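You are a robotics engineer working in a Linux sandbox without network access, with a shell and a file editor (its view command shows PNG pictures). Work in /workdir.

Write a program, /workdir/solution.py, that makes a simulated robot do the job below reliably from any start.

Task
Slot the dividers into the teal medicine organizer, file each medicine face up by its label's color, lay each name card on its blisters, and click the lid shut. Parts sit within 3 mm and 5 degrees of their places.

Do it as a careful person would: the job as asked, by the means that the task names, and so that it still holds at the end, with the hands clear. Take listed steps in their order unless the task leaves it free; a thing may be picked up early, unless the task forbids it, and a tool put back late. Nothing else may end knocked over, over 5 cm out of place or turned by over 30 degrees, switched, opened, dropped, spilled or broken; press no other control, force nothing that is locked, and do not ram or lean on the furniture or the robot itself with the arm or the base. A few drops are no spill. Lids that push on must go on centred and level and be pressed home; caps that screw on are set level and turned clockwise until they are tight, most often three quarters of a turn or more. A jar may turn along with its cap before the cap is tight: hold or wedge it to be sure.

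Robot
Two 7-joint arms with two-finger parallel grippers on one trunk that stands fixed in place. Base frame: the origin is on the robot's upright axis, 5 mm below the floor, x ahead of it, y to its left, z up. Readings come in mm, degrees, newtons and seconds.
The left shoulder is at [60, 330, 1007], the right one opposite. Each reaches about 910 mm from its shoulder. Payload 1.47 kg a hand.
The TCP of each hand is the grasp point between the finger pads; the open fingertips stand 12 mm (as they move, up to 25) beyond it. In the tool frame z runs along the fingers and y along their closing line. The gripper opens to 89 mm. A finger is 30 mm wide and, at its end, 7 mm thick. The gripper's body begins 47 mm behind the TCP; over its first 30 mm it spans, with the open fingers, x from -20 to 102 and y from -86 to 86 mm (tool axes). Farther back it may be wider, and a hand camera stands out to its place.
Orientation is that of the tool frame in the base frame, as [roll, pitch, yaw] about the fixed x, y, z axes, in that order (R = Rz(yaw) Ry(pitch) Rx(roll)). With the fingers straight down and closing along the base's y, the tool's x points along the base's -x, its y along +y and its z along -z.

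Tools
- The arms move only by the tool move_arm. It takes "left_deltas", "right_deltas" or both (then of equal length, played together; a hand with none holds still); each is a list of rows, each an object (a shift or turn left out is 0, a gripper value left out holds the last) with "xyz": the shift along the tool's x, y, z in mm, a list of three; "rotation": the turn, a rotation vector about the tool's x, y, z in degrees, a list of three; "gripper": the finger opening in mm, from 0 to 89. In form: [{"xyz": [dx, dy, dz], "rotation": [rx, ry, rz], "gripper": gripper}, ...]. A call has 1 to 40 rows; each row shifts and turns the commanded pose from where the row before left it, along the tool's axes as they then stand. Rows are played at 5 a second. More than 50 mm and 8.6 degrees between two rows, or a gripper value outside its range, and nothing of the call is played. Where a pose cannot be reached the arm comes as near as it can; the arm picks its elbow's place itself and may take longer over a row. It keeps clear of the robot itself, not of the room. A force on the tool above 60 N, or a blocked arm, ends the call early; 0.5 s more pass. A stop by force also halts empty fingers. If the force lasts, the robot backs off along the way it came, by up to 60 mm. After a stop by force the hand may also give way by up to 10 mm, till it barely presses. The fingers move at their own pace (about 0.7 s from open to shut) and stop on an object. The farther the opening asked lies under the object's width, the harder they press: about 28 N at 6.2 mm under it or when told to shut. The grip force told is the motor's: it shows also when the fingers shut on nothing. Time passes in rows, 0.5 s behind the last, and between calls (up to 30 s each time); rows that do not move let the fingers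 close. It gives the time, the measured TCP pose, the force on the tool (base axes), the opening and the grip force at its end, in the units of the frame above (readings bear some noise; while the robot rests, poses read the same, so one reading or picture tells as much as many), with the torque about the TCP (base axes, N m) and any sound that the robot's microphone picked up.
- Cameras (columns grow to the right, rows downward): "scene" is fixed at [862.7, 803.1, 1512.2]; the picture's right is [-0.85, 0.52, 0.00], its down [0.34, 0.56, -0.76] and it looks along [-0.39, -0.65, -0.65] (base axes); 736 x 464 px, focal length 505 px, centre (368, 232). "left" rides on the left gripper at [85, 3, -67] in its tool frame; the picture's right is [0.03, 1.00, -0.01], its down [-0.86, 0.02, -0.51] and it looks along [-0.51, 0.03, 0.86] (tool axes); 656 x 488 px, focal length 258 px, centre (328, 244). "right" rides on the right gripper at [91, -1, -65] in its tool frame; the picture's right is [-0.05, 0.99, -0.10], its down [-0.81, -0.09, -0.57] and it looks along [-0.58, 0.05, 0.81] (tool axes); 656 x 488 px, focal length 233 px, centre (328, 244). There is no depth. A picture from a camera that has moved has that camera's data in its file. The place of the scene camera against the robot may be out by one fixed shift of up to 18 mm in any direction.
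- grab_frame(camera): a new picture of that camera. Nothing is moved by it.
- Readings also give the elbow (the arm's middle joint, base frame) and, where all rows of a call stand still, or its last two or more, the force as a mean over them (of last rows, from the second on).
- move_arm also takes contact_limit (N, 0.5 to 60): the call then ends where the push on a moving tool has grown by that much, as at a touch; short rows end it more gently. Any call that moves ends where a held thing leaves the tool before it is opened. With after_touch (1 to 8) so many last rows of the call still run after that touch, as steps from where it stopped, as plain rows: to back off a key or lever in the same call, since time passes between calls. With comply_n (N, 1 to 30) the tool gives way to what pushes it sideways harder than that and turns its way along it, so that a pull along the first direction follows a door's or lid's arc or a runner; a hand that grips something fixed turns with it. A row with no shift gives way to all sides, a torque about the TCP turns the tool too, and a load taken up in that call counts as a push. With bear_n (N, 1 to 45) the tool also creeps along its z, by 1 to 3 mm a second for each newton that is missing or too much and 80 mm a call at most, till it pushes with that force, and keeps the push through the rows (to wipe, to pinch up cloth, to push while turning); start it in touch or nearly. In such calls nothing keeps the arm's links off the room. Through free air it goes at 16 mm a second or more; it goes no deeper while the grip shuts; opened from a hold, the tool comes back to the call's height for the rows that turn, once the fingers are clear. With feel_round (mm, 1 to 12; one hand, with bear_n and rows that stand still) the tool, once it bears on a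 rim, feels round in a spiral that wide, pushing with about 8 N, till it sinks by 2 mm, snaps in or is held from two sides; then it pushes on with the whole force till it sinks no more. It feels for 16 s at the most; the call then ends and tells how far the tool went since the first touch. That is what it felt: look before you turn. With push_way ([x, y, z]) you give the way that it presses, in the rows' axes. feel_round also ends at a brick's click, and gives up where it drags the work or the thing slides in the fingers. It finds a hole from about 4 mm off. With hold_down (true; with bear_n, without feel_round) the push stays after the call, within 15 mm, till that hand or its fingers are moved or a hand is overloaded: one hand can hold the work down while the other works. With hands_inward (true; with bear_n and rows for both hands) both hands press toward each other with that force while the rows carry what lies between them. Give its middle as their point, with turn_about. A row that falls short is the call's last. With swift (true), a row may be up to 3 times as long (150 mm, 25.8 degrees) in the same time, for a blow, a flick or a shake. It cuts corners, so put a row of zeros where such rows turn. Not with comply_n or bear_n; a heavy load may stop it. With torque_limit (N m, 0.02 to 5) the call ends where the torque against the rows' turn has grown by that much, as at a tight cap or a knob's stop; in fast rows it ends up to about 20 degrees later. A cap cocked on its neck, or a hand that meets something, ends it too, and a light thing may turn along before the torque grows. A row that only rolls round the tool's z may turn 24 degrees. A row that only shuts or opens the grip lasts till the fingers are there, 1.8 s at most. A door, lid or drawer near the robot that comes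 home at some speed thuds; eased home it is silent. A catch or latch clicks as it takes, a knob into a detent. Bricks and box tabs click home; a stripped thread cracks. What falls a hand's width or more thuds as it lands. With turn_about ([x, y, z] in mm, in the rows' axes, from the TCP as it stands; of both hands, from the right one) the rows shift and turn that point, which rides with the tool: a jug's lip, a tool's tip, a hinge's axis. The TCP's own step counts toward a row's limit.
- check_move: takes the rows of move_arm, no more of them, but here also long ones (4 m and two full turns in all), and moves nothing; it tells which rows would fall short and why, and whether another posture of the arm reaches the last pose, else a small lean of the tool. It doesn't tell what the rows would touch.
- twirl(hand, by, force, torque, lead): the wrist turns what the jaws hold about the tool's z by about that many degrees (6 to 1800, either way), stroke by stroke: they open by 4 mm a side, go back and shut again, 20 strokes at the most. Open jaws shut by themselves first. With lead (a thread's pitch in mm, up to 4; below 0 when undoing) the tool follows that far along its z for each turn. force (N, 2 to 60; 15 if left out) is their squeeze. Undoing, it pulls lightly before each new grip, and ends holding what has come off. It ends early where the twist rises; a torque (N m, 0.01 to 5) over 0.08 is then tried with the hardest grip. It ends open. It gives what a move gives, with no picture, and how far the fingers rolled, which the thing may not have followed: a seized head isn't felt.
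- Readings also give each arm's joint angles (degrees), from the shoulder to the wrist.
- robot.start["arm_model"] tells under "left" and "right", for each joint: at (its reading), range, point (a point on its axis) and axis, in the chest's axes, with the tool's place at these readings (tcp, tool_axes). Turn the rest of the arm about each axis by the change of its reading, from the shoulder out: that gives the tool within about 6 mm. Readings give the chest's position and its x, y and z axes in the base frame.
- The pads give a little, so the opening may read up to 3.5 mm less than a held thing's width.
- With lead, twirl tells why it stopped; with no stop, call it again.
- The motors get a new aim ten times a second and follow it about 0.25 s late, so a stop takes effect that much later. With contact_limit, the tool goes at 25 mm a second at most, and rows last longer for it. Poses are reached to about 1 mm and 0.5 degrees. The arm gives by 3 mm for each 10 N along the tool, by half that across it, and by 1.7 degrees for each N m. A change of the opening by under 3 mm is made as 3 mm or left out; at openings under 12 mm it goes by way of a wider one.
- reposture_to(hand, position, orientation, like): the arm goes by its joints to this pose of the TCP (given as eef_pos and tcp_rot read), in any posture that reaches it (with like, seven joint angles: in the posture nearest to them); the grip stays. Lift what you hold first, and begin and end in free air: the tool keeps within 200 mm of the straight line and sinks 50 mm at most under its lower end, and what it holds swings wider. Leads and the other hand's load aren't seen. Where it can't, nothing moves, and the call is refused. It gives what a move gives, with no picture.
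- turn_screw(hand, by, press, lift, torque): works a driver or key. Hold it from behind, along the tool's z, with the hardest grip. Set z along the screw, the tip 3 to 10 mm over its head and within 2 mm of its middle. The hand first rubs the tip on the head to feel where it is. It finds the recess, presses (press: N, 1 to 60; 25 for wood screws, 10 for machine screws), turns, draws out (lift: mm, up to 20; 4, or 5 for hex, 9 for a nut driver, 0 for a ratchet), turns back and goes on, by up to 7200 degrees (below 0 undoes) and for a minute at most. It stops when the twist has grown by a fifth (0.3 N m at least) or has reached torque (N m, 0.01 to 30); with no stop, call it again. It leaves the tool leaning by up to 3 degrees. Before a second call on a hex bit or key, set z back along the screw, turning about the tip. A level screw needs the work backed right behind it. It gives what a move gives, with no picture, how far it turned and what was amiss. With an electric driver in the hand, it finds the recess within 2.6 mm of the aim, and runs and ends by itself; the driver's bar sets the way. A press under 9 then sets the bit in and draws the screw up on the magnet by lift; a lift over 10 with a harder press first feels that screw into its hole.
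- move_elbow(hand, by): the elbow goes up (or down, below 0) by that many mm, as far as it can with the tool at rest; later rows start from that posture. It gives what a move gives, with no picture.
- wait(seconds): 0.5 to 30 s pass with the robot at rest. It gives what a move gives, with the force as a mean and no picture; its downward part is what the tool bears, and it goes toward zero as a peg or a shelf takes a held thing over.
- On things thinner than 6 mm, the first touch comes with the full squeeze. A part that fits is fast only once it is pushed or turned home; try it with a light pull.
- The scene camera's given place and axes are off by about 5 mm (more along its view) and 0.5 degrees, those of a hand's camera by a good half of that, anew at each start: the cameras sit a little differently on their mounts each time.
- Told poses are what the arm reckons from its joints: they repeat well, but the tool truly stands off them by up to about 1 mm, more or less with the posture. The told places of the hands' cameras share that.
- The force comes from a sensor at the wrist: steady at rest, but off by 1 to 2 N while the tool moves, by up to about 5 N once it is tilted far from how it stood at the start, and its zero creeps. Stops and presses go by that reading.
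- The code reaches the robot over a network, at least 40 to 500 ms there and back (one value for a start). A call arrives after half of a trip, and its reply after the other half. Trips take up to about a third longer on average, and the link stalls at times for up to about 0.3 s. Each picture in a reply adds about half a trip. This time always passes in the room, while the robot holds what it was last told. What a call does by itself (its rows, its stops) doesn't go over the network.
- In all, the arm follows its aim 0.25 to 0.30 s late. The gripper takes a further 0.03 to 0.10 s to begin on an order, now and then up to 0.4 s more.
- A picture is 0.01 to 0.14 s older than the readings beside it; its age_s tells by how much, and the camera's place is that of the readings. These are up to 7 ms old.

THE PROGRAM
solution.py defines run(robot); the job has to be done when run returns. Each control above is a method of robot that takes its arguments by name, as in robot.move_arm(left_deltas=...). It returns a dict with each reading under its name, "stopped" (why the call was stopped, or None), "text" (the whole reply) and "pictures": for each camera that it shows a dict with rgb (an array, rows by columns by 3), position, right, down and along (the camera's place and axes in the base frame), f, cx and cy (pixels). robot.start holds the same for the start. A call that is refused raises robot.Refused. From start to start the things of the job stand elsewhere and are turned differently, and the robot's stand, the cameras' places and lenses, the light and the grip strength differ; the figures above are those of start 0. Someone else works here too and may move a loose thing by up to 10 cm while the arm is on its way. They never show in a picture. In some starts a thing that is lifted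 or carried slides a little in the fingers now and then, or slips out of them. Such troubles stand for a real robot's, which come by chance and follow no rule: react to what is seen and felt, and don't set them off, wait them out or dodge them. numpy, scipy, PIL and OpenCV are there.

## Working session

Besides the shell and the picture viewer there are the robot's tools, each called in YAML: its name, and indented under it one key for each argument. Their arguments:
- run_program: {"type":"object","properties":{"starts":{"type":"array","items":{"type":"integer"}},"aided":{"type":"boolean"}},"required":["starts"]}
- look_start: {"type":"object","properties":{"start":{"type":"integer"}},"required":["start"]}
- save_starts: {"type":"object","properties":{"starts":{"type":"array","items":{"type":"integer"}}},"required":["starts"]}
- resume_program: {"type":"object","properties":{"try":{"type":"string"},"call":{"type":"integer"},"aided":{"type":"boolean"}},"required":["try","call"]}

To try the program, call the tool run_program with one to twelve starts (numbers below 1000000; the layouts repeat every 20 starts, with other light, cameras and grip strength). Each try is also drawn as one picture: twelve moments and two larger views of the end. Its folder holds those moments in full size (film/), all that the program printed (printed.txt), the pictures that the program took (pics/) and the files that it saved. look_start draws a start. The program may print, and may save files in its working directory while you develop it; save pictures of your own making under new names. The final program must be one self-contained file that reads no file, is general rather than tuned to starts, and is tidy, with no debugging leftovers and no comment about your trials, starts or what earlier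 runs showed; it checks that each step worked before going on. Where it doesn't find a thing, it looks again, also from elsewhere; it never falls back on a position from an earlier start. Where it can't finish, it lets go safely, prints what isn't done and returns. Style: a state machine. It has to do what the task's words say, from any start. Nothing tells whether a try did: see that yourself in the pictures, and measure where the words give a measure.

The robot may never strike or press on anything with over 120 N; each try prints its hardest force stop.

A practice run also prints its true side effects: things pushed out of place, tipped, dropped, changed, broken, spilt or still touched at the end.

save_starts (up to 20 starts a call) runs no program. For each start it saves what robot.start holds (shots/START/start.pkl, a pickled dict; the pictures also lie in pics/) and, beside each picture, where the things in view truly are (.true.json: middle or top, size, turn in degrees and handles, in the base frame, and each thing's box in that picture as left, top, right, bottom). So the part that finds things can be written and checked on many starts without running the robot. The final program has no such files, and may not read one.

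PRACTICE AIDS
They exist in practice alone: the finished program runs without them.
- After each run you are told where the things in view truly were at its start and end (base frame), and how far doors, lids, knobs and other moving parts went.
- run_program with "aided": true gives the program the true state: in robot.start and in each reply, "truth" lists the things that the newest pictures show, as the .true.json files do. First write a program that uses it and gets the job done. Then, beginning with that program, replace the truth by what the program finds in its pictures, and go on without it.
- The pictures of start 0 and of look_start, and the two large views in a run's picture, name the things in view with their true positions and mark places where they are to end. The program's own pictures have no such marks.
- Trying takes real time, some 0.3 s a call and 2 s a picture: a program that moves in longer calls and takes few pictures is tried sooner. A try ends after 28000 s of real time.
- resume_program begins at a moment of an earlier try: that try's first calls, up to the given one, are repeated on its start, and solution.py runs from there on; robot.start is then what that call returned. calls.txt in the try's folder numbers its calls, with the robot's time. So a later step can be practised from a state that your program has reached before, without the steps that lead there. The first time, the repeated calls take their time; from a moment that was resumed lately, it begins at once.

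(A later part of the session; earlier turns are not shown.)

```bash
cd /workdir; cat dev/src/e_views.py dev/src/f_finding.py
```

```text
# --------------------------------------------------------------------------
# Pictures
# --------------------------------------------------------------------------

# The middle and half width of each colour's hue, and the saturations over which it sets in.
HUES = {"red": (-1, 16, 0.2, 0.55), "yellow": (50, 12, 0.3, 0.7), "green": (143, 27, 0.1, 0.3),
        "teal": (178, 30, 0.08, 0.25), "blue": (222, 20, 0.14, 0.36),
        "purple": (266, 28, 0.1, 0.35), "pink": (331, 22, 0.1, 0.32), "wood": (28, 14, 0.25, 0.5)}
ANY = "any"         # stands for a face that is just brighter or darker than what is round it
FAINT = "faint"     # the same for a white face, where a slight difference has to do


def ramp(values, zero, one):
    return np.clip((values - zero) / (one - zero), 0, 1)


def neutralizing(colours):
    """The gains that make some colours gray on the whole, the dark and the glaring left out."""
    total = colours[np.abs(colours.max(axis=1) - 165.0) < 75].sum(axis=0) + 1000.0
    return total.mean() / total


def disc(width):
    return cv2.getStructuringElement(cv2.MORPH_ELLIPSE, (width, width))


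def sample(image, pixels):
    """An image's values between its pixels."""
    rows = pixels.reshape(-1, pixels.shape[-2], 2).astype(np.float32)
    values = cv2.remap(image, rows, None, cv2.INTER_LINEAR, borderMode=cv2.BORDER_REPLICATE)
    return values.reshape(pixels.shape[:-1] + image.shape[2:])


def likeness(rgb, colour):
    """How much each pixel is of a colour, from 0 to 1; for ANY, how bright it is."""
    hue, saturation, value = cv2.split(cv2.cvtColor(rgb, cv2.COLOR_RGB2HSV))
    if colour == ANY:
        return ramp(value, 40, 240)
    if colour == FAINT:
        return rgb.min(axis=2) / 50
    if colour == "blank":
        smooth = np.log(cv2.GaussianBlur(rgb.min(axis=2), (0, 0), 0.8) + 40)
        relief = cv2.morphologyEx(smooth, cv2.MORPH_GRADIENT, disc(5))
        return ramp(saturation, 0.4, 0.05) * ramp(value, 40, 100) * ramp(relief, 0.08, 0.025)
    if colour == "black":
        return ramp(value, 115, 35)
    if colour == "white":
        return ramp(saturation, 0.36, 0.1) * ramp(value, 40, 140)
    if colour == "white line":
        whiteness = rgb.min(axis=2)
        ridge = cv2.morphologyEx(whiteness, cv2.MORPH_TOPHAT, disc(9))
        return ramp(ridge / (whiteness + 30), 0.02, 0.25) ** 0.7 * likeness(rgb, "white")
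    if colour == "teal line":
        coolness = np.log((rgb[..., 1] + rgb[..., 2] + 40) / (2 * rgb[..., 0] + 40))
        return ramp(cv2.morphologyEx(coolness, cv2.MORPH_TOPHAT, disc(15)), 0.03, 0.2)
    middle, half_width, pale, full = HUES[colour]
    return (ramp(np.abs(wrap(hue - middle)), half_width + 5, half_width - 5)
            * ramp(saturation, pale, full) * ramp(saturation * value, 8, 20))


class View:
    """A hand camera's picture, with the hand as it stood."""

    def __init__(self, eye, picture):
        self.eye, self.rgb = eye, picture["rgb"].astype(np.float32)
        self.focal, self.centre = picture["f"], np.array([picture["cx"], picture["cy"]]) - 0.5
        self.tool, self.opening = camera_pose(picture) @ inv(eye.told_mount), eye.arm.opening
        self.screens = [*self.tool @ swollen(gripper_blocks(self.opening)[:10], 2)]
        self.tints = {}

    @property
    def camera(self):
        return self.tool @ self.eye.mount

    def project(self, points):
        seen = moved(inv(self.camera), points)
        return seen[..., :2] / np.maximum(seen[..., 2:], 1) * self.focal + self.centre

    def lift(self, pixels, height):
        """Where the rays through pixels meet a level plane."""
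        camera, slopes = self.camera, (np.asarray(pixels) - self.centre) / self.focal
        rays = slopes @ camera[:3, :2].T + camera[:3, 2]
        return camera[:3, 3] + rays * (height - camera[2, 3]) / np.minimum(rays[..., 2:], -0.05)

    def behind(self, screens):
        """The same view, with more blocks that hide things."""
        view = copy.copy(self)
        view.screens = [*self.screens, *screens]
        return view

    def shows(self, points):
        """Which points are in the picture, and behind neither the gripper nor a screen."""
        framed = (np.abs(self.project(points) - self.centre) < self.centre - 4).all(axis=-1)
        inverse = inv(np.reshape(self.screens, (-1, 4, 4)))
        start = (inverse @ self.camera[:, 3])[:, :3, None]
        way = inverse[:, :3, :3] @ (points - self.camera[:3, 3]).T + 1e-9
        crossings = (-1 - start) / way, (1 - start) / way
        enter, leave = np.minimum(*crossings).max(axis=1), np.maximum(*crossings).min(axis=1)
        return framed & ~((0 < enter) & (enter < np.minimum(leave, 0.98))).any(axis=0)

    def tint(self, colour):
        if colour not in self.tints:
            rgb = cv2.GaussianBlur(self.rgb, (0, 0), 0.7) * np.float32(self.eye.gains)
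            self.tints[colour] = np.float32(likeness(rgb, colour))
        return self.tints[colour]


def camera_pose(picture):
    pose = shift(*picture["position"])
    axes = np.transpose([picture["right"], picture["down"], picture["along"]])
    pose[:3, :3] = Rotation.from_matrix(axes).as_matrix()
    return pose


class Patch:
    """A prism of one colour, hanging from the middle of its top face; flat if it has no depth."""

    def __init__(self, colour, frame, size, round=False, spacing=2.5, sides=range(4), slant=0.2):
        self.colour, self.frame, self.size = colour, frame, (*size, 0)[:3]
        self.slant = slant      # the sine of the flattest view that still shows it
        if round:
            angles = np.linspace(0, 2 * np.pi, int(np.pi * size[0] / spacing), endpoint=False)
            self.normals = np.stack([np.cos(angles), np.sin(angles), 0 * angles], axis=1)
            self.points = self.normals * size[0] / 2
        else:
            rim = [(turn("z", 90 * side)[:3, :3], size[side % 2] / 2, along)
                   for side in sides for along in spread(size[1 - side % 2], spacing)]
            self.normals = np.array([axes[:, 0] for axes, _, _ in rim])
            self.points = np.array([axes @ (out, along, 0) for axes, out, along in rim])

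    def repeated(self, xs, ys):
        offsets = [(x, y, 0) for x in xs for y in ys]
        self.points = np.concatenate([self.points + offset for offset in offsets])
        self.normals = np.tile(self.normals, (len(offsets), 1))
        return self

    def excess(self, inside, outside):
        if self.colour == FAINT:
            return np.minimum(np.abs(inside - outside), 0.5)
        return np.abs(inside - outside) if self.colour == ANY else inside - outside

    def outline(self, eye):
        """Points of its silhouette as seen from eye, with the ways out of it and along it."""
        eye = moved(inv(self.frame), eye)
        facing = ((eye - self.points) * self.normals).sum(axis=1) > 0
        points = self.points - np.outer(facing, (0, 0, self.size[2]))
        axes, count = self.frame[:3, :3].T, len(points) * (eye[2] > self.slant * norm(eye))
        return np.array([moved(self.frame, points), self.normals @ axes,
                         np.cross((0, 0, 1), self.normals) @ axes])[:, :count]


class Barrel(Patch):
    """A round prism that may be seen from whichever side."""

    def outline(self, eye):
        rims = moved(self.frame, [*self.points, *self.points - (0, 0, self.size[2])])
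        seen = (rims - eye) @ null_space([eye]) / ((rims - eye) @ unit(eye))[:, None]
        ring = rims[cv2.convexHull(np.float32(1000 * seen), returnPoints=False)[:, 0]]
        points, along = np.swapaxes([((a + b) / 2 + step * unit(b - a), unit(b - a))
                                     for a, b in zip(ring, np.roll(ring, 1, axis=0))
                                     for step in spread(norm(b - a), 2.5)], 0, 1)
        across = unit(np.cross(along, points - eye))
        return np.array([points, across * np.sign((across * points).sum(axis=1))[:, None], along])


def spread(length, spacing):
    """Places at about that spacing along a stretch that lies evenly about zero."""
    count = max(1, round(length / spacing))
    return ((np.arange(count) + 0.5) / count - 0.5) * length


@dataclass
class Model:
    """What a thing looks like: its patches, and the blocks of its own that may hide them."""
    patches: list
    blocks: tuple = ()

    def outlines(self, view, pose):
        """Each patch, with as much of its outline as the view shows."""
        eye = moved(inv(pose), view.camera[:3, 3])
        view = view.behind([pose @ part for part in self.blocks])
        for patch in self.patches:
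            outline = patch.outline(eye)
            outline = outline[:, view.shows(moved(pose, outline[0]))]
            if outline.size:
                yield patch, outline


@dataclass
class Edges:
    """Points of a model, and the edges that were found for them in a view."""
    view: View
    points: np.ndarray
    pixels: np.ndarray
    normals: np.ndarray
    weights: np.ndarray

    def misses(self, pose):
        return ((self.view.project(moved(pose, self.points)) - self.pixels) * self.normals).sum(1)


def find_edges(view, model, pose, reach):
    """Looks across a model's outline, reach pixels each way, for where its colour ends."""
    found = [(np.zeros((0, 3)), np.zeros((0, 2)), np.zeros((0, 2)), np.zeros(0))]
    steps = np.arange(-reach - 2, reach + 2.1, 0.5)
    for patch, (points, outward, along) in model.outlines(view, pose):
        pixels, beyond, ahead = view.project(moved(pose, [points, points + outward, points + along]))
        normals = unit(ahead - pixels) @ ((0, 1), (-1, 0))
        normals *= np.sign(((beyond - pixels) * normals).sum(axis=1, keepdims=True))
        lines = pixels[:, None] + steps[:, None] * normals[:, None]
        tint, rgb = sample(view.tint(patch.colour), lines), sample(view.rgb, lines)
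        drop = np.clip(2 * patch.excess(tint[:, :-8], tint[:, 8:]), 0, 1)
        slope = norm(rgb[:, 3:-5] - rgb[:, 5:-3], axis=-1)
        rating = drop * np.sqrt(slope) * (1 - 0.6 * np.abs(steps[4:-4]) / reach)
        peaks = slope[:, 1:-1] >= np.maximum(slope[:, :-2], slope[:, 2:])
        rows, best = np.arange(len(points)), (rating[:, 1:-1] * peaks).argmax(axis=1)
        before, peak, after = (slope[rows, best + i] for i in range(3))
        offsets = steps[best + 5] + 0.25 * np.clip(
            (after - before) / (2 * peak - before - after + 1e-6), -1, 1)
        found.append((points, pixels + offsets[:, None] * normals, normals,
                      drop[rows, best + 1] * peaks[rows, best]))
    return Edges(view, *map(np.concatenate, zip(*found)))


def contrast(views, model, pose, margin, offsets=((0, 0, 0),)):
    """For offsets from a pose: how much more colour lies inside the outline than outside."""
    total, count = np.zeros(len(offsets)), 10
    for view in views:
        for patch, (points, outward, _) in model.outlines(view, pose):
            inside, outside = (
                sample(view.tint(patch.colour),
                       view.project(moved(pose, points + way * outward) + np.array(offsets)[:, None]))
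                for way in (-min(margin, min(patch.size[:2]) / 2), margin))
            total += patch.excess(inside, outside).sum(axis=1)
            count += len(points)
    return total / count


def search(views, model, guesses, span, step):
    """The pose with the best contrast on a grid about any of the guesses."""
    grid = np.arange(-span, span + 0.1, step)
    offsets = np.array([(x, y, 0) for x in grid for y in grid])
    ratings = np.array([contrast(views, model, guess, max(step, 2.5), offsets)
                        for guess in guesses])
    guess, offset = np.unravel_index(ratings.argmax(), ratings.shape)
    return shift(*offsets[offset]) @ guesses[guess]


def softened(misses, reach):
    """Misses in pixels, such that their squares grow ever more slowly beyond a part of reach."""
    return np.sign(misses) * np.sqrt(np.log1p((4 * misses / reach) ** 2))


@dataclass
class Fit:
    pose: np.ndarray
    share: float    # of the visible outline that lies on edges
    count: int      # of such outline points
    rating: float = 0.0


def refine(views, model, pose, rise=0.0, lean=0.0, reaches=(8, 4, 2.5)):
    """Fits a model to the views' edges, its height free by about rise and its tilt by lean."""
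    def posed(change):
        turned = spin(change[3:] * (lean, lean, 1))
        turned[:3, 3] = pose[:3, 3] + change[:3] * (1, 1, rise)
        return turned @ shift(*-pose[:3, 3]) @ pose

    change = np.zeros(6)
    for reach in reaches:
        edges = [find_edges(view, model, posed(change), reach) for view in views]
        change = least_squares(
            lambda change: np.concatenate(
                [change * (0.05, 0.05, 3, 3, 3, 0.05)]
                + [e.weights * softened(e.misses(posed(change)), reach) for e in edges]),
            change, max_nfev=12).x
    hits = np.concatenate([(e.weights > 0.3) & (np.abs(e.misses(posed(change))) < 1.5) for e in edges])
    return Fit(posed(change), hits.sum() / max(len(hits), 1), hits.sum())


def vetted(views, model, pose):
    """A pose as the two views bear it out that do so best, each with a small error of its own."""
    fits = [refine([view], model, pose, reaches=(4, 2.5)) for view in views]
    for view, fit in zip(views, fits):
        fit.rating = fit.share * contrast([view], model, fit.pose, 2.5)[0]
    first, second = sorted(fits + [Fit(pose, 0, 0)] * 2, key=lambda fit: -fit.rating)[:2]
    return Fit(pose, (first.share + second.share) / 2, first.count + second.count,
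               (first.rating + second.rating) / 2)


class Eye:
    """A hand's camera, with its place on the hand and its white balance."""

    def __init__(self, robot, arm):
        self.robot, self.arm = robot, arm
        picture = robot.start["pictures"][arm.name]
        self.mount = self.told_mount = inv(arm.pose) @ camera_pose(picture)
        self.gains = neutralizing(picture["rgb"].reshape(-1, 3)) ** 0.65
        self.first = View(self, picture)

    def look(self):
        return View(self, self.robot.grab_frame(camera=self.arm.name)["pictures"][self.arm.name])

    def find_mount(self, views):
        """Corrects the camera's place by where the views show the wide open fingers."""
        view = copy.copy(views[0])
        view.rgb, view.screens, view.tints = np.max([v.rgb for v in views], axis=0), [], {}
        fit = refine([view], finger_model(view.opening), view.tool, rise=30, reaches=(16, 10, 5, 2.5))
        if fit.share > 0.8:
            self.mount = inv(fit.pose) @ view.camera
        return fit.share > 0.8

    def balance(self, view, box):
        """Takes the black and white parts of the floor labels for neutral."""
        points = moved(box, [(x + 13.5 + a, y + b, FLOOR) for x in ROWS for y in COLUMNS
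                             for a in spread(27, 1.5) for b in spread(54, 1.5)])
        points = points[view.behind(box @ swollen(ORGANIZER, 3)).shows(points)]
        self.gains, view.tints = neutralizing(sample(view.rgb, view.project(points))), {}


# --------------------------------------------------------------------------
# What things look like, and finding them
# --------------------------------------------------------------------------

SIGHT = 450.0       # beyond this from the camera the small things are too small to tell


def finger_model(opening):
    """The edges of the open fingers that the hand's own camera sees against the room."""
    model = []
    for side in (-1, 1):
        front = shift(15, side * (opening / 2 + 5), 3.5) @ turn("y", 90)
        pad = shift(-1.2, side * opening / 2, -2) @ turn("z", -90 * side) @ turn("y", 90)
        model += [Patch("black", front, (15, 5), spacing=0.8, sides=(2, 2 - side)),
                  Patch("black", pad, (26, 26), spacing=2, sides=(2, 2 + side))]
    return Model(model)


def organizer_model(scene):
    """The outline but for the hinge's side, and the labels; with the lid down, the outline."""
    if scene.lid < 60:
        return Model([Patch("teal", shift(z=RIM + 3), (154, 234, RIM + 1))])
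    model = [Patch("teal", shift(z=RIM - 0.5), (149.2, 229, 40.8), spacing=5, sides=(1, 2, 3))]
    model += [Patch("white", shift(x + 13.5, y, FLOOR), (33, 60), spacing=5)
              for x in ROWS for y in COLUMNS]
    for colour, (x, y) in scene.labels.items():
        model += [Patch(colour, shift(x - 11.5, y, FLOOR), (17, 60), spacing=5),
                  Patch(colour, shift(x + 35, y, 29.8) @ turn("y", -90), (16, 60), spacing=5)]
    return Model(model, scene.contents())


def lid_model():
    rims = (80, -116.5, (140, 2)), (80, 116.5, (140, 2)), (154, 0, (2, 220))
    return Model([Patch("teal line", shift(x, y, -2) @ turn("x", face), size, spacing=6)
                  for x, y, size in rims for face in (0, 180)])


def thing_model(kind, colour):
    top = shift(z=kind.size[2] / 2)
    if kind is BUNDLE:
        pill = Patch(colour, level(0, 0, 7.7, 1.5), (9, 9), round=True)
        return Model([pill.repeated((-16, 0, 16), (-8, 8))])
    if kind is DIVIDER:
        faces = [(top, 69, (0, 2))] + [
            (turn("z", side) @ shift(34.5, 0, 2.5) @ turn("y", 90), 31, (0,)) for side in (0, 180)]
        return Model([Patch("white line", frame, (length, 2), spacing=spacing, sides=sides)
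                      for frame, length, ends in faces
                      for spacing, sides in ((2.5, (1, 3)), (0.5, ends))])
    if kind is CARD:
        return Model([Patch(colour, top, kind.size)])
    size = np.subtract(kind.size, 1.8 * kind.round)
    return Model([Patch(colour, top, size, kind.round), Patch(ANY, top, size[:2], kind.round)])


def blobs(mask, gap):
    """The pixels of a mask's areas, largest first; gaps of some pixels don't part them."""
    groups = cv2.connectedComponents(cv2.dilate(np.uint8(mask), disc(gap)))[1] * mask
    sizes = np.bincount(groups.ravel())[1:]
    return [np.argwhere(groups == i + 1)[:, ::-1] for i in np.argsort(-sizes)[:12] if sizes[i] > 60]


def strokes(view):
    """The ends of the thin white lines in a picture."""
    mask = np.uint8(view.tint("white line") > 0.4)
    lines = cv2.HoughLinesP(mask, 1, np.pi / 180, 25, minLineLength=25, maxLineGap=2)
    return [] if lines is None else list(lines.reshape(-1, 2, 2))


def footprint(view, pixels, height):
    """The level pose, length and width of the rectangle round pixels that lie at a height."""
    (x, y), (a, b), angle = cv2.minAreaRect(np.float32(view.lift(pixels, height)[:, :2]))
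    return level(x, y, height, angle + 90 * (a < b)), max(a, b), min(a, b)


def find_organizer(view):
    """The organizer's pose from one picture; its size there tells how far below it stands."""
    model, best = organizer_model(Scene()), Fit(None, 0, 0)
    teal = binary_fill_holes(binary_closing(view.tint("teal") > 0.5, disc(5)))
    for pixels in blobs(binary_opening(teal, disc(11)), 1)[:2]:
        drop = 100 * 245 / footprint(view, pixels, view.camera[2, 3] - 100)[1]
        for side in (-90, 90):
            guesses = [footprint(view, pixels, view.camera[2, 3] - drop * scale)[0]
                       @ level(0, 0, -RIM / 2, side + angle)
                       for scale in (0.84, 0.92, 1, 1.08) for angle in (-7, 0, 7)]
            pose = search([view], model, guesses, 30, 6)
            fit = refine([view], model, pose, rise=60, reaches=(10, 7, 4, 2.5))
            if fit.share > 0.6 and fit.count > max(best.count, 120):
                best = fit
    return best


def fit_organizer(views, scene):
    """The organizer's pose, looked for ever farther from where it was."""
    model = organizer_model(scene)
    fits = []
    for span, step, angles in ((9, 3, (0,)), (30, 5, (-6, 0, 6)), (120, 6, range(-30, 31, 6))):
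        pose = search(views, model, [scene.box @ turn("z", a) for a in angles], span, step)
        fits.append(refine(views, model, pose, rise=2.0 * (scene.lid > 60)))
        if fits[-1].share > 0.75 and fits[-1].count > 100:
            break
    return max(fits, key=lambda fit: fit.share * fit.count)


def lid_angle(views, box):
    angles, model = np.arange(80, 150, 1.0), lid_model()
    ratings = [contrast(views, model, box @ lid_frame(angle), 4)[0] for angle in angles]
    return angles[np.convolve(ratings, (1, 2, 1), "same").argmax()]


def read_labels(view, box):
    """Each colour's compartment, by the floor labels; None if one of them is not plain."""
    cells = list(itertools.product(ROWS, COLUMNS))
    bands = moved(box, [[(x - 7 + a, y + b, FLOOR) for a in spread(5, 1) for b in spread(40, 2)]
                        for x, y in cells])
    match = np.array([sample(view.tint(colour), view.project(bands)).mean(axis=1)
                      for colour in MEDICINES])
    colours, places = linear_sum_assignment(-match)
    if match[colours, places].min() > 0.4:
        return {colour: cells[place] for colour, place in zip(MEDICINES, places)}
    return None


def fit_thing(views, kind, colour, guesses, span=8, sweep=12):
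    """The best fit for a thing within span mm and sweep degrees of any of the guesses."""
    model = thing_model(kind, colour)
    step, angle = (1.5, 2.5) if kind is DIVIDER else (2.5, 7.5)
    angles = [0] if kind.round else spread(2 * sweep + angle, angle)
    guesses = [guess @ turn("z", angle) for guess in guesses for angle in angles]
    return refine(views, model, search(views, model, guesses, span, step), reaches=(6, 4, 2.5))


def sightings(view, kind, colour, height):
    """Poses at which one picture seems to show a thing whose middle is at a height."""
    guesses = []
    for pixels in strokes(view) if kind is DIVIDER else blobs(view.tint(colour) > 0.5, 11):
        pose, length, width = footprint(view, pixels, height + kind.size[2] / 2 * (kind is DIVIDER))
        pose[2, 3] = height
        if (0.55 < length / kind.size[0] < 3 and width > 0.4 * kind.size[1] - 1
                and apart(pose, view.camera) < SIGHT
                and not any(apart(pose, other) < 6 for other in guesses)):
            guesses.append(pose)
            span = max(10, abs(length - kind.size[0]) / 2)
            fit = fit_thing([view], kind, colour, [pose], span, 3 if kind is DIVIDER else 90)
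            if fit.share > 0.4:
                yield fit.pose


def slid(views, pose):
    """A divider's pose, moved along its length to where its edges show best, its ends above all."""
    patches, steps = thing_model(DIVIDER, "white").patches, np.arange(-25, 25.1, 0.5)
    ratings = contrast(views, Model(patches + patches[1:2]), pose, 1.5, np.outer(steps, pose[:3, 0]))
    return pose @ shift(steps[np.convolve(ratings, (1, 2, 3, 2, 1), "same").argmax()])


def settle(views, kind, colour, pose, scene):
    """Fits a thing with its height free, and sets it on the rest that this height tells."""
    model = thing_model(kind, colour)
    fit = refine(views, model, pose, rise=15, reaches=(6, 4, 2.5))
    rests = {FLOOR, kind.seat_height} if scene.contains(fit.pose) else kind.rests
    gap = min((scene.counter + rest + kind.size[2] / 2 - fit.pose[2, 3] for rest in rests), key=abs)
    ray = fit.pose[:3, 3] - views[0].camera[:3, 3]
    resting = refine(views, model, shift(*ray * gap / ray[2]) @ fit.pose, reaches=(4, 2.5))
    pose = (resting if abs(gap) < 3.5 or resting.share > fit.share - 0.1 else fit).pose
    return slid(views, pose) if kind is DIVIDER else pose


def section(size, margin):
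    """Points all over the level section of a block, short of its sides by a margin."""
    return np.array([(x, y, 0) for y in spread(size[1] - 2 * margin, 1.5)
                     for x in spread(size[0] - 2 * margin, 1.5)])


def coloured(views, colour, points):
    """How much each point seems to have a colour, in the views that show it."""
    total, weights = np.full(len(points), 0.3 if colour == "blank" else 0.04), 1.0
    for view in views:
        weight = view.shows(points) * (1000 / norm(points - view.camera[:3, 3], axis=1)) ** 2
        total = total + weight * sample(view.tint(colour), view.project(points))
        weights = weights + weight
    return total / weights


def marked(views, kind, colour, pose):
    """How much of its colour the paler half of a thing's top shows; of a carton, how much print."""
    points = moved(pose @ shift(z=kind.size[2] / 2), section(kind.size, 3))
    facing = [view for view in views if unit(moved(inv(pose), view.camera[:3, 3]))[2] > 0.3]
    if kind is CARTON:
        return coloured(facing, "white line", points).mean()
    return min(half.mean() for half in np.array_split(coloured(facing, colour, points), 2))


def fits_there(kind, pose, scene):
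    """Whether a thing at that pose would be in none of the organizer's walls."""
    walls = scene.box @ np.array([*ORGANIZER, HINGE @ block((-4, 6), (-115, 115), (-43, 0))])
    return clearance(pose @ kind.block, walls) > -3


def plausible(views, kind, colour, pose, scene):
    """Whether a thing can be there face up, and is not just a wall, a label or its margin."""
    inside, local = scene.contains(pose), inv(scene.box) @ pose
    if kind is DIVIDER and (clearance(local, ORGANIZER) < 3 or inside and abs(local[1, 0]) > 0.5):
        return False
    least = 0.025 if kind is CARTON else 0.3 * (kind is CARD and inside)
    return fits_there(kind, pose, scene) and (not least or marked(views, kind, colour, pose) > least)


def measure(views, thing, scene):
    """A thing's fit in close views, if the last and one more show it about where it was."""
    kind, colour = thing.kind, thing.colour
    pose = settle(views, kind, colour, fit_thing(views, kind, colour, [thing.pose]).pose, scene)
    models = [thing_model(kind, colour)] + [body_model(kind, colour)] * (kind is DIVIDER)
    fits = [[refine([view], model, pose, reaches=(4, 2.5)) for model in models] for view in views]
    *others, last = (max(fit.share * (apart(fit.pose, pose) < 4) for fit in own) for own in fits)
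    worse, better = sorted((max(others), last))
    if kind.round:
        pose[:3, :3] = thing.pose[:3, :3]
    if (worse > (0.6 if kind is DIVIDER else 0.3) and better > 0.45
            and plausible(views, kind, colour, pose, scene)):
        return Fit(pose, worse, len(views))
    return None


def nearest(views, pose, count):
    """The views that show a place from nearest by."""
    showing = [view for view in views if view.shows(pose[None, :3, 3])[0]]
    return sorted(showing, key=lambda view: apart(pose, view.camera))[:count]


def find_things(views, kind, colour, scene):
    """Where the views agree on things of that kind and colour, the plainest first."""
    model, fits, things = thing_model(kind, colour), [], []
    for view in views:
        for pose in sightings(view, kind, colour, scene.counter + kind.rests[0] + kind.size[2] / 2):
            near = nearest(views, pose @ shift(z=kind.size[2] / 2), 3)
            if len(near) > 1:
                fits.append(vetted(near, model, settle(near, kind, colour, pose, scene)))
    share, rating = (0.62, 0.38) if kind is DIVIDER else (0.42, 0.14)
    for fit in sorted(fits, key=lambda fit: -fit.rating):
        if (fit.share > share and fit.rating > rating and fit.count > 50
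                and plausible(views, kind, colour, fit.pose, scene)
                and all(apart(fit.pose, thing.pose) > 18 for thing in things)):
            yaw = heading(inv(scene.box) @ fit.pose) + 90
            things.append(Thing(kind, colour, fit.pose @ turn("z", wrap(yaw, 180) - yaw)))
    return things


def find_holder(views, scene):
    """The dividers' holder, under those that stand in it or where it was; None if not seen."""
    dividers = [thing.pose for thing in scene.loose(DIVIDER)]
    guesses = [thing.pose for thing in scene.loose(HOLDER)] + [
        level(*pose[:2, 3], scene.counter + HOLDER.size[2] / 2, heading(pose) + 90) @ shift(slot)
        for pose in dividers if tilt(pose) < 5 for slot in (-48, -16, 16, 48)]
    views = [view.behind([pose @ swollen(DIVIDER.block, 1) for pose in dividers]) for view in views]
    fits = [fit_thing(near, HOLDER, "wood", [guess], sweep=0)
            for guess in guesses if (near := nearest(views, guess, 3))]
    fit = max((fit for fit in fits if fit.share > 0.45), key=lambda fit: fit.share, default=None)
    return fit and Thing(HOLDER, "wood", fit.pose)
```

```bash
cd /workdir; cat dev/src/g_fallen.py; cat dev/t_tum.py
```

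```text
# --------------------------------------------------------------------------
# Things that have fallen and lie any way up
# --------------------------------------------------------------------------

VOXEL = 3.0
SIDES = [turn("x", angle) for angle in (0, 180, 90, 270)] + [turn("y", angle) for angle in (90, 270)]


@functools.cache
def body_model(kind, colour):
    """What a thing looks like from whichever side."""
    faces = [(side @ shift(z=size[2] / 2), size)
             for side in SIDES for size in [np.abs(kind.size @ side[:3, :3])]]
    (top, size), (bottom, _) = faces[:2]
    if kind is BUNDLE:
        pills = [Patch(colour, shift(z=0.5) @ face @ shift(z=-5), (11, 5), slant=0.7)
                 .repeated((-16, 0, 16), (-7, 0, 7)) for face, _ in faces[2:4]]
        return Model([*thing_model(kind, colour).patches, *pills,
                      Patch(FAINT, bottom, size[:2], spacing=1.5)])
    if kind.round:
        return Model([Barrel(colour, top, size - 1.8, round=True)]
                     + [Patch(ANY, face, size[:2] - 1.8, round=True) for face in (top, bottom)])
    if kind is CARD:
        return Model([Patch(colour, top, size), Patch(FAINT, bottom, size)])
    return Model([Patch(FAINT if kind is DIVIDER else colour, face, size)
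                  for face, size in faces if min(size[:2]) > 5])


def plates(views, kind, colour, scene):
    """Poses at which a thing's section fills space that has a colour in all views."""
    frame, size = kind.broadside
    grid = moved(scene.box, np.mgrid[-170:200:VOXEL, -450:480:VOXEL, 2:50:VOXEL].transpose(1, 2, 3, 0))
    cloud = np.float32([coloured(views, colour, slab.reshape(-1, 3)) for slab in grid])
    cloud = cloud.reshape(grid.shape[:3])
    samples = section(size, 3), Patch(colour, frame, size + 3, spacing=1).points
    bins, options = [spread(29 * VOXEL, VOXEL)[1:] - VOXEL / 2] * 3, []
    tips = [np.eye(4)] + [turn(axis, a) for axis in "xy" * kind.thin for a in range(-75, 91, 15) if a]
    for yaw, tip in itertools.product(range(0, 180, 12), tips):
        axes = turn("z", yaw) @ tip
        inside, outside = (np.histogramdd(moved(axes, s), bins)[0] / len(s) for s in samples)
        ratings = fftconvolve(cloud, np.float32(inside - 0.8 * outside), "same")
        ratings[grid[..., 2] < scene.counter + np.abs(axes[2, :2]) @ size[:2] / 2 + size[2] - 5] = 0
        plan = ratings.max(axis=2)
        bar = plan.max() if kind is DIVIDER else np.maximum(maximum_filter(plan, 15), 0.02)
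        options += [(plan[i, j], level(*grid[i, j, ratings[i, j].argmax()], heading(scene.box)) @ axes)
                    for i, j in np.argwhere(plan >= bar)]
    poses = []
    for _, pose in sorted(options, key=lambda option: -option[0]):
        if sum(apart(pose, other) < 20 for other in poses) < (4 if kind is DIVIDER else 1):
            poses.append(pose @ inv(frame))
    return poses[:32]


def fallen_guesses(views, kind, colour, scene):
    """Likely poses of a thing: where its colour or its blank back shows, with any side up."""
    backs = plates(views, kind, "blank", scene) if kind.thin or kind is BUNDLE else []
    spots = plates(views, kind, colour, scene) if kind is not DIVIDER else []
    guesses = [pose @ SIDES[1] @ shift(z=kind.size[2] / 2 * (not kind.thin)) for pose in backs]
    if kind.thin:
        return guesses + spots
    model = Model([patch for patch in body_model(kind, colour).patches if patch.colour == colour])
    if kind is BUNDLE:
        model.patches.append(Patch("blank", SIDES[1] @ shift(z=10.6), (45, 29), spacing=1.5))
    for side in SIDES[:6 if kind is CARTON else 4]:
        height, options = scene.counter + abs(side[2, :3] @ kind.size) / 2, []
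        for spot in spots:
            poses = [level(*spot[:2, 3], height + rest, yaw) @ side for yaw in range(0, 180, 12)
                     for rest in ((FLOOR, RIM) if scene.contains(spot) else (0,))]
            near = nearest(views, spot, 5)
            pose = search(near, model, poses, 20, 2.5)
            options.append((contrast(near, model, pose, 2.5)[0], pose))
        guesses += [pose for _, pose in sorted(options, key=lambda option: -option[0])[:14]]
    return guesses


def squareness(views, pose):
    """How much squarer a divider's corners are at its top than at its bottom, where they are cut."""
    sums = np.full((2, 2), 50.0)
    for view in views:
        own = refine([view], body_model(DIVIDER, "white"), pose, rise=6, lean=6, reaches=(3, 2)).pose
        for end, (row, edge) in itertools.product((-1, 1), enumerate((-1, 1))):
            points = moved(own, [(end * (34.5 - inset), 0, edge * (18 - inset)) for inset in (4, 0.7, -1.5)])
            if view.shows(points).all():
                inside, corner, outside = sample(view.rgb, view.project(points))
                step = outside - inside
                sums[row] += np.array([(corner - inside) @ step, step @ step]) / (1 + step @ step / 1600)
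    bottom, top = sums[:, 0] / sums[:, 1]
    return bottom - top


def faced(views, kind, colour, pose):
    """A pose or the same turned over, whichever has the thing's top where the views show it."""
    if kind.round and abs(pose[2, 2]) < 0.7:
        pose = pose @ turn("z", np.degrees(np.arctan2(pose[2, 1], pose[2, 0])))
    if kind is DIVIDER:
        return pose @ SIDES[int(squareness(views, pose) < 0)]
    return max((pose @ side for side in SIDES[:2]), key=lambda p: marked(views, kind, colour, p))


def rested(views, kind, model, pose, scene):
    """A pose laid level and onto what bears it, where it nearly is so."""
    axis = np.abs(pose[2, :3]).argmax()
    if abs(pose[2, axis]) < np.cos(np.radians(6 if kind.thin else 15)):
        return pose
    levelling = spin(np.degrees(np.cross(pose[:3, axis], (0, 0, np.sign(pose[2, axis])))))
    pose = shift(*pose[:3, 3]) @ levelling @ shift(*-pose[:3, 3]) @ pose
    pose = refine(views, model, pose, rise=30, reaches=(4, 2.5)).pose
    rests = (FLOOR, RIM) if scene.contains(pose) else (0, HOLDER.size[2])
    gap = min((scene.counter + rest + kind.size[axis] / 2 - pose[2, 3] for rest in rests), key=abs)
    return refine(views, model, shift(z=gap * (abs(gap) < 4)) @ pose, reaches=(4, 2.5)).pose


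def measure_fallen(views, thing, scene):
    """Fits a fallen thing freely; None unless its outline and its tint bear that out."""
    kind, colour, model = thing.kind, thing.colour, body_model(thing.kind, thing.colour)
    reaches = (5, 4, 2.5) if kind is BUNDLE else (8, 6, 4, 2.5)
    pose = refine(views, model, thing.pose, rise=30, lean=30, reaches=reaches).pose
    pose = rested(views, kind, model, faced(views, kind, colour, pose), scene)
    fit, share = vetted(views, model, pose), refine(views, model, pose, reaches=(2.5,)).share
    frame, size = kind.broadside
    back_up = kind in (BUNDLE, CARD) and pose[2, 2] < -0.3
    fill = coloured(views, "blank" if back_up or kind is DIVIDER else colour,
                    moved(pose @ frame @ shift(z=-size[2] / 2 * back_up), section(size, 3))).mean()
    if kind is DIVIDER:
        plain, share = fit.share > 0.68 and fill > 0.5, share * fill ** 2
    elif kind is BUNDLE and not back_up:
        plain = share > 0.42 and 0.025 < fill < 0.35
    else:
        plain = share > 0.68 and fill > 0.4 if back_up or kind is CARD else share > 0.48 and fill > 0.15
    return replace(fit, rating=share) if plain and fit.count > 60 and fits_there(kind, pose, scene) else None


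def with_fallen(views, kind, colour, standing, scene):
    """Things that lie any way up, and those of the standing ones that are not just their parts."""
    screens = [*scene.box @ scene.contents(),
               *(thing.pose @ swollen(DIVIDER.block, 1) for thing in standing if kind is DIVIDER)]
    views = [view.behind(screens) for view in views]
    fits = [measure_fallen(near, Thing(kind, colour, guess), scene)
            for guess in fallen_guesses(views, kind, colour, scene) if (near := nearest(views, guess, 5))]
    things = []
    for fit in sorted(filter(None, fits), key=lambda fit: -fit.rating):
        if fit.rating > 0.28 and all(apart(fit.pose, thing.pose) > 45 for thing in things):
            things.append(Thing(kind, colour, fit.pose))
    fallen = [thing for thing in things if thing.fallen]
    core, blocks = block((-0.25, 0.25), (-1, 1), (0.45, 0.8)), [thing.block for thing in fallen]
    standing = [thing for thing in standing
                if clearance(thing.block @ core, np.reshape(blocks, (-1, 4, 4))) > 2]
    return fallen + standing if kind is DIVIDER else standing + things
from tum import *
def one(a):
    run,i,nm=a
    V,sc,new,U=list(cases(run))[i]; V=[v.behind(sc.box@ORGANIZER) for v in V]; t=[t for t in new if name(t)==nm][0]; t0=time.time()
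    V=[v.behind([u.block for u in U if u is not t and u.kind is t.kind and u.tilt>10]) for v in V]
    st=find_things(V,t.kind,t.colour,sc)[:1]; F=with_fallen(V,t.kind,t.colour,st,sc)
    pickle.dump([f.pose for f in F],open('/workdir/tmp/tw_%s_%s.pkl'%(run[9:],nm),'wb'))
    d=lambda f:'d%.0f t%.0f'%(apart(f.pose,t.pose),tilt(f.pose)); ok=F and apart(F[0].pose,t.pose)<4 and abs(tilt(F[0].pose)-t.tilt)<10
    return '%s %s t%d i%d'%(nm[2:],run[9:]+nm[:2],t.tilt,sc.contains(t.pose))+(' ok%d'%len(F) if ok else ' BAD st[%s] all[%s]'%(','.join(map(d,st)),','.join(map(d,F[:3])))),time.time()-t0
def jobs(run): return [(run,i,name(t)) for i,(V,sc,new,U) in enumerate(cases(run)) for t in new if t.pose[2,3]>500 and re.search(sys.argv[1],'%s %s t%d'%(run[9:],name(t),t.tilt))]
if __name__=='__main__':
    P=Pool(2); R=P.map(one,sum(P.map(jobs,runs('029_*')),[]),1); print(' | '.join(sorted(r[0] for r in R)),'%.0fs'%np.mean([r[1] for r in R]))
```

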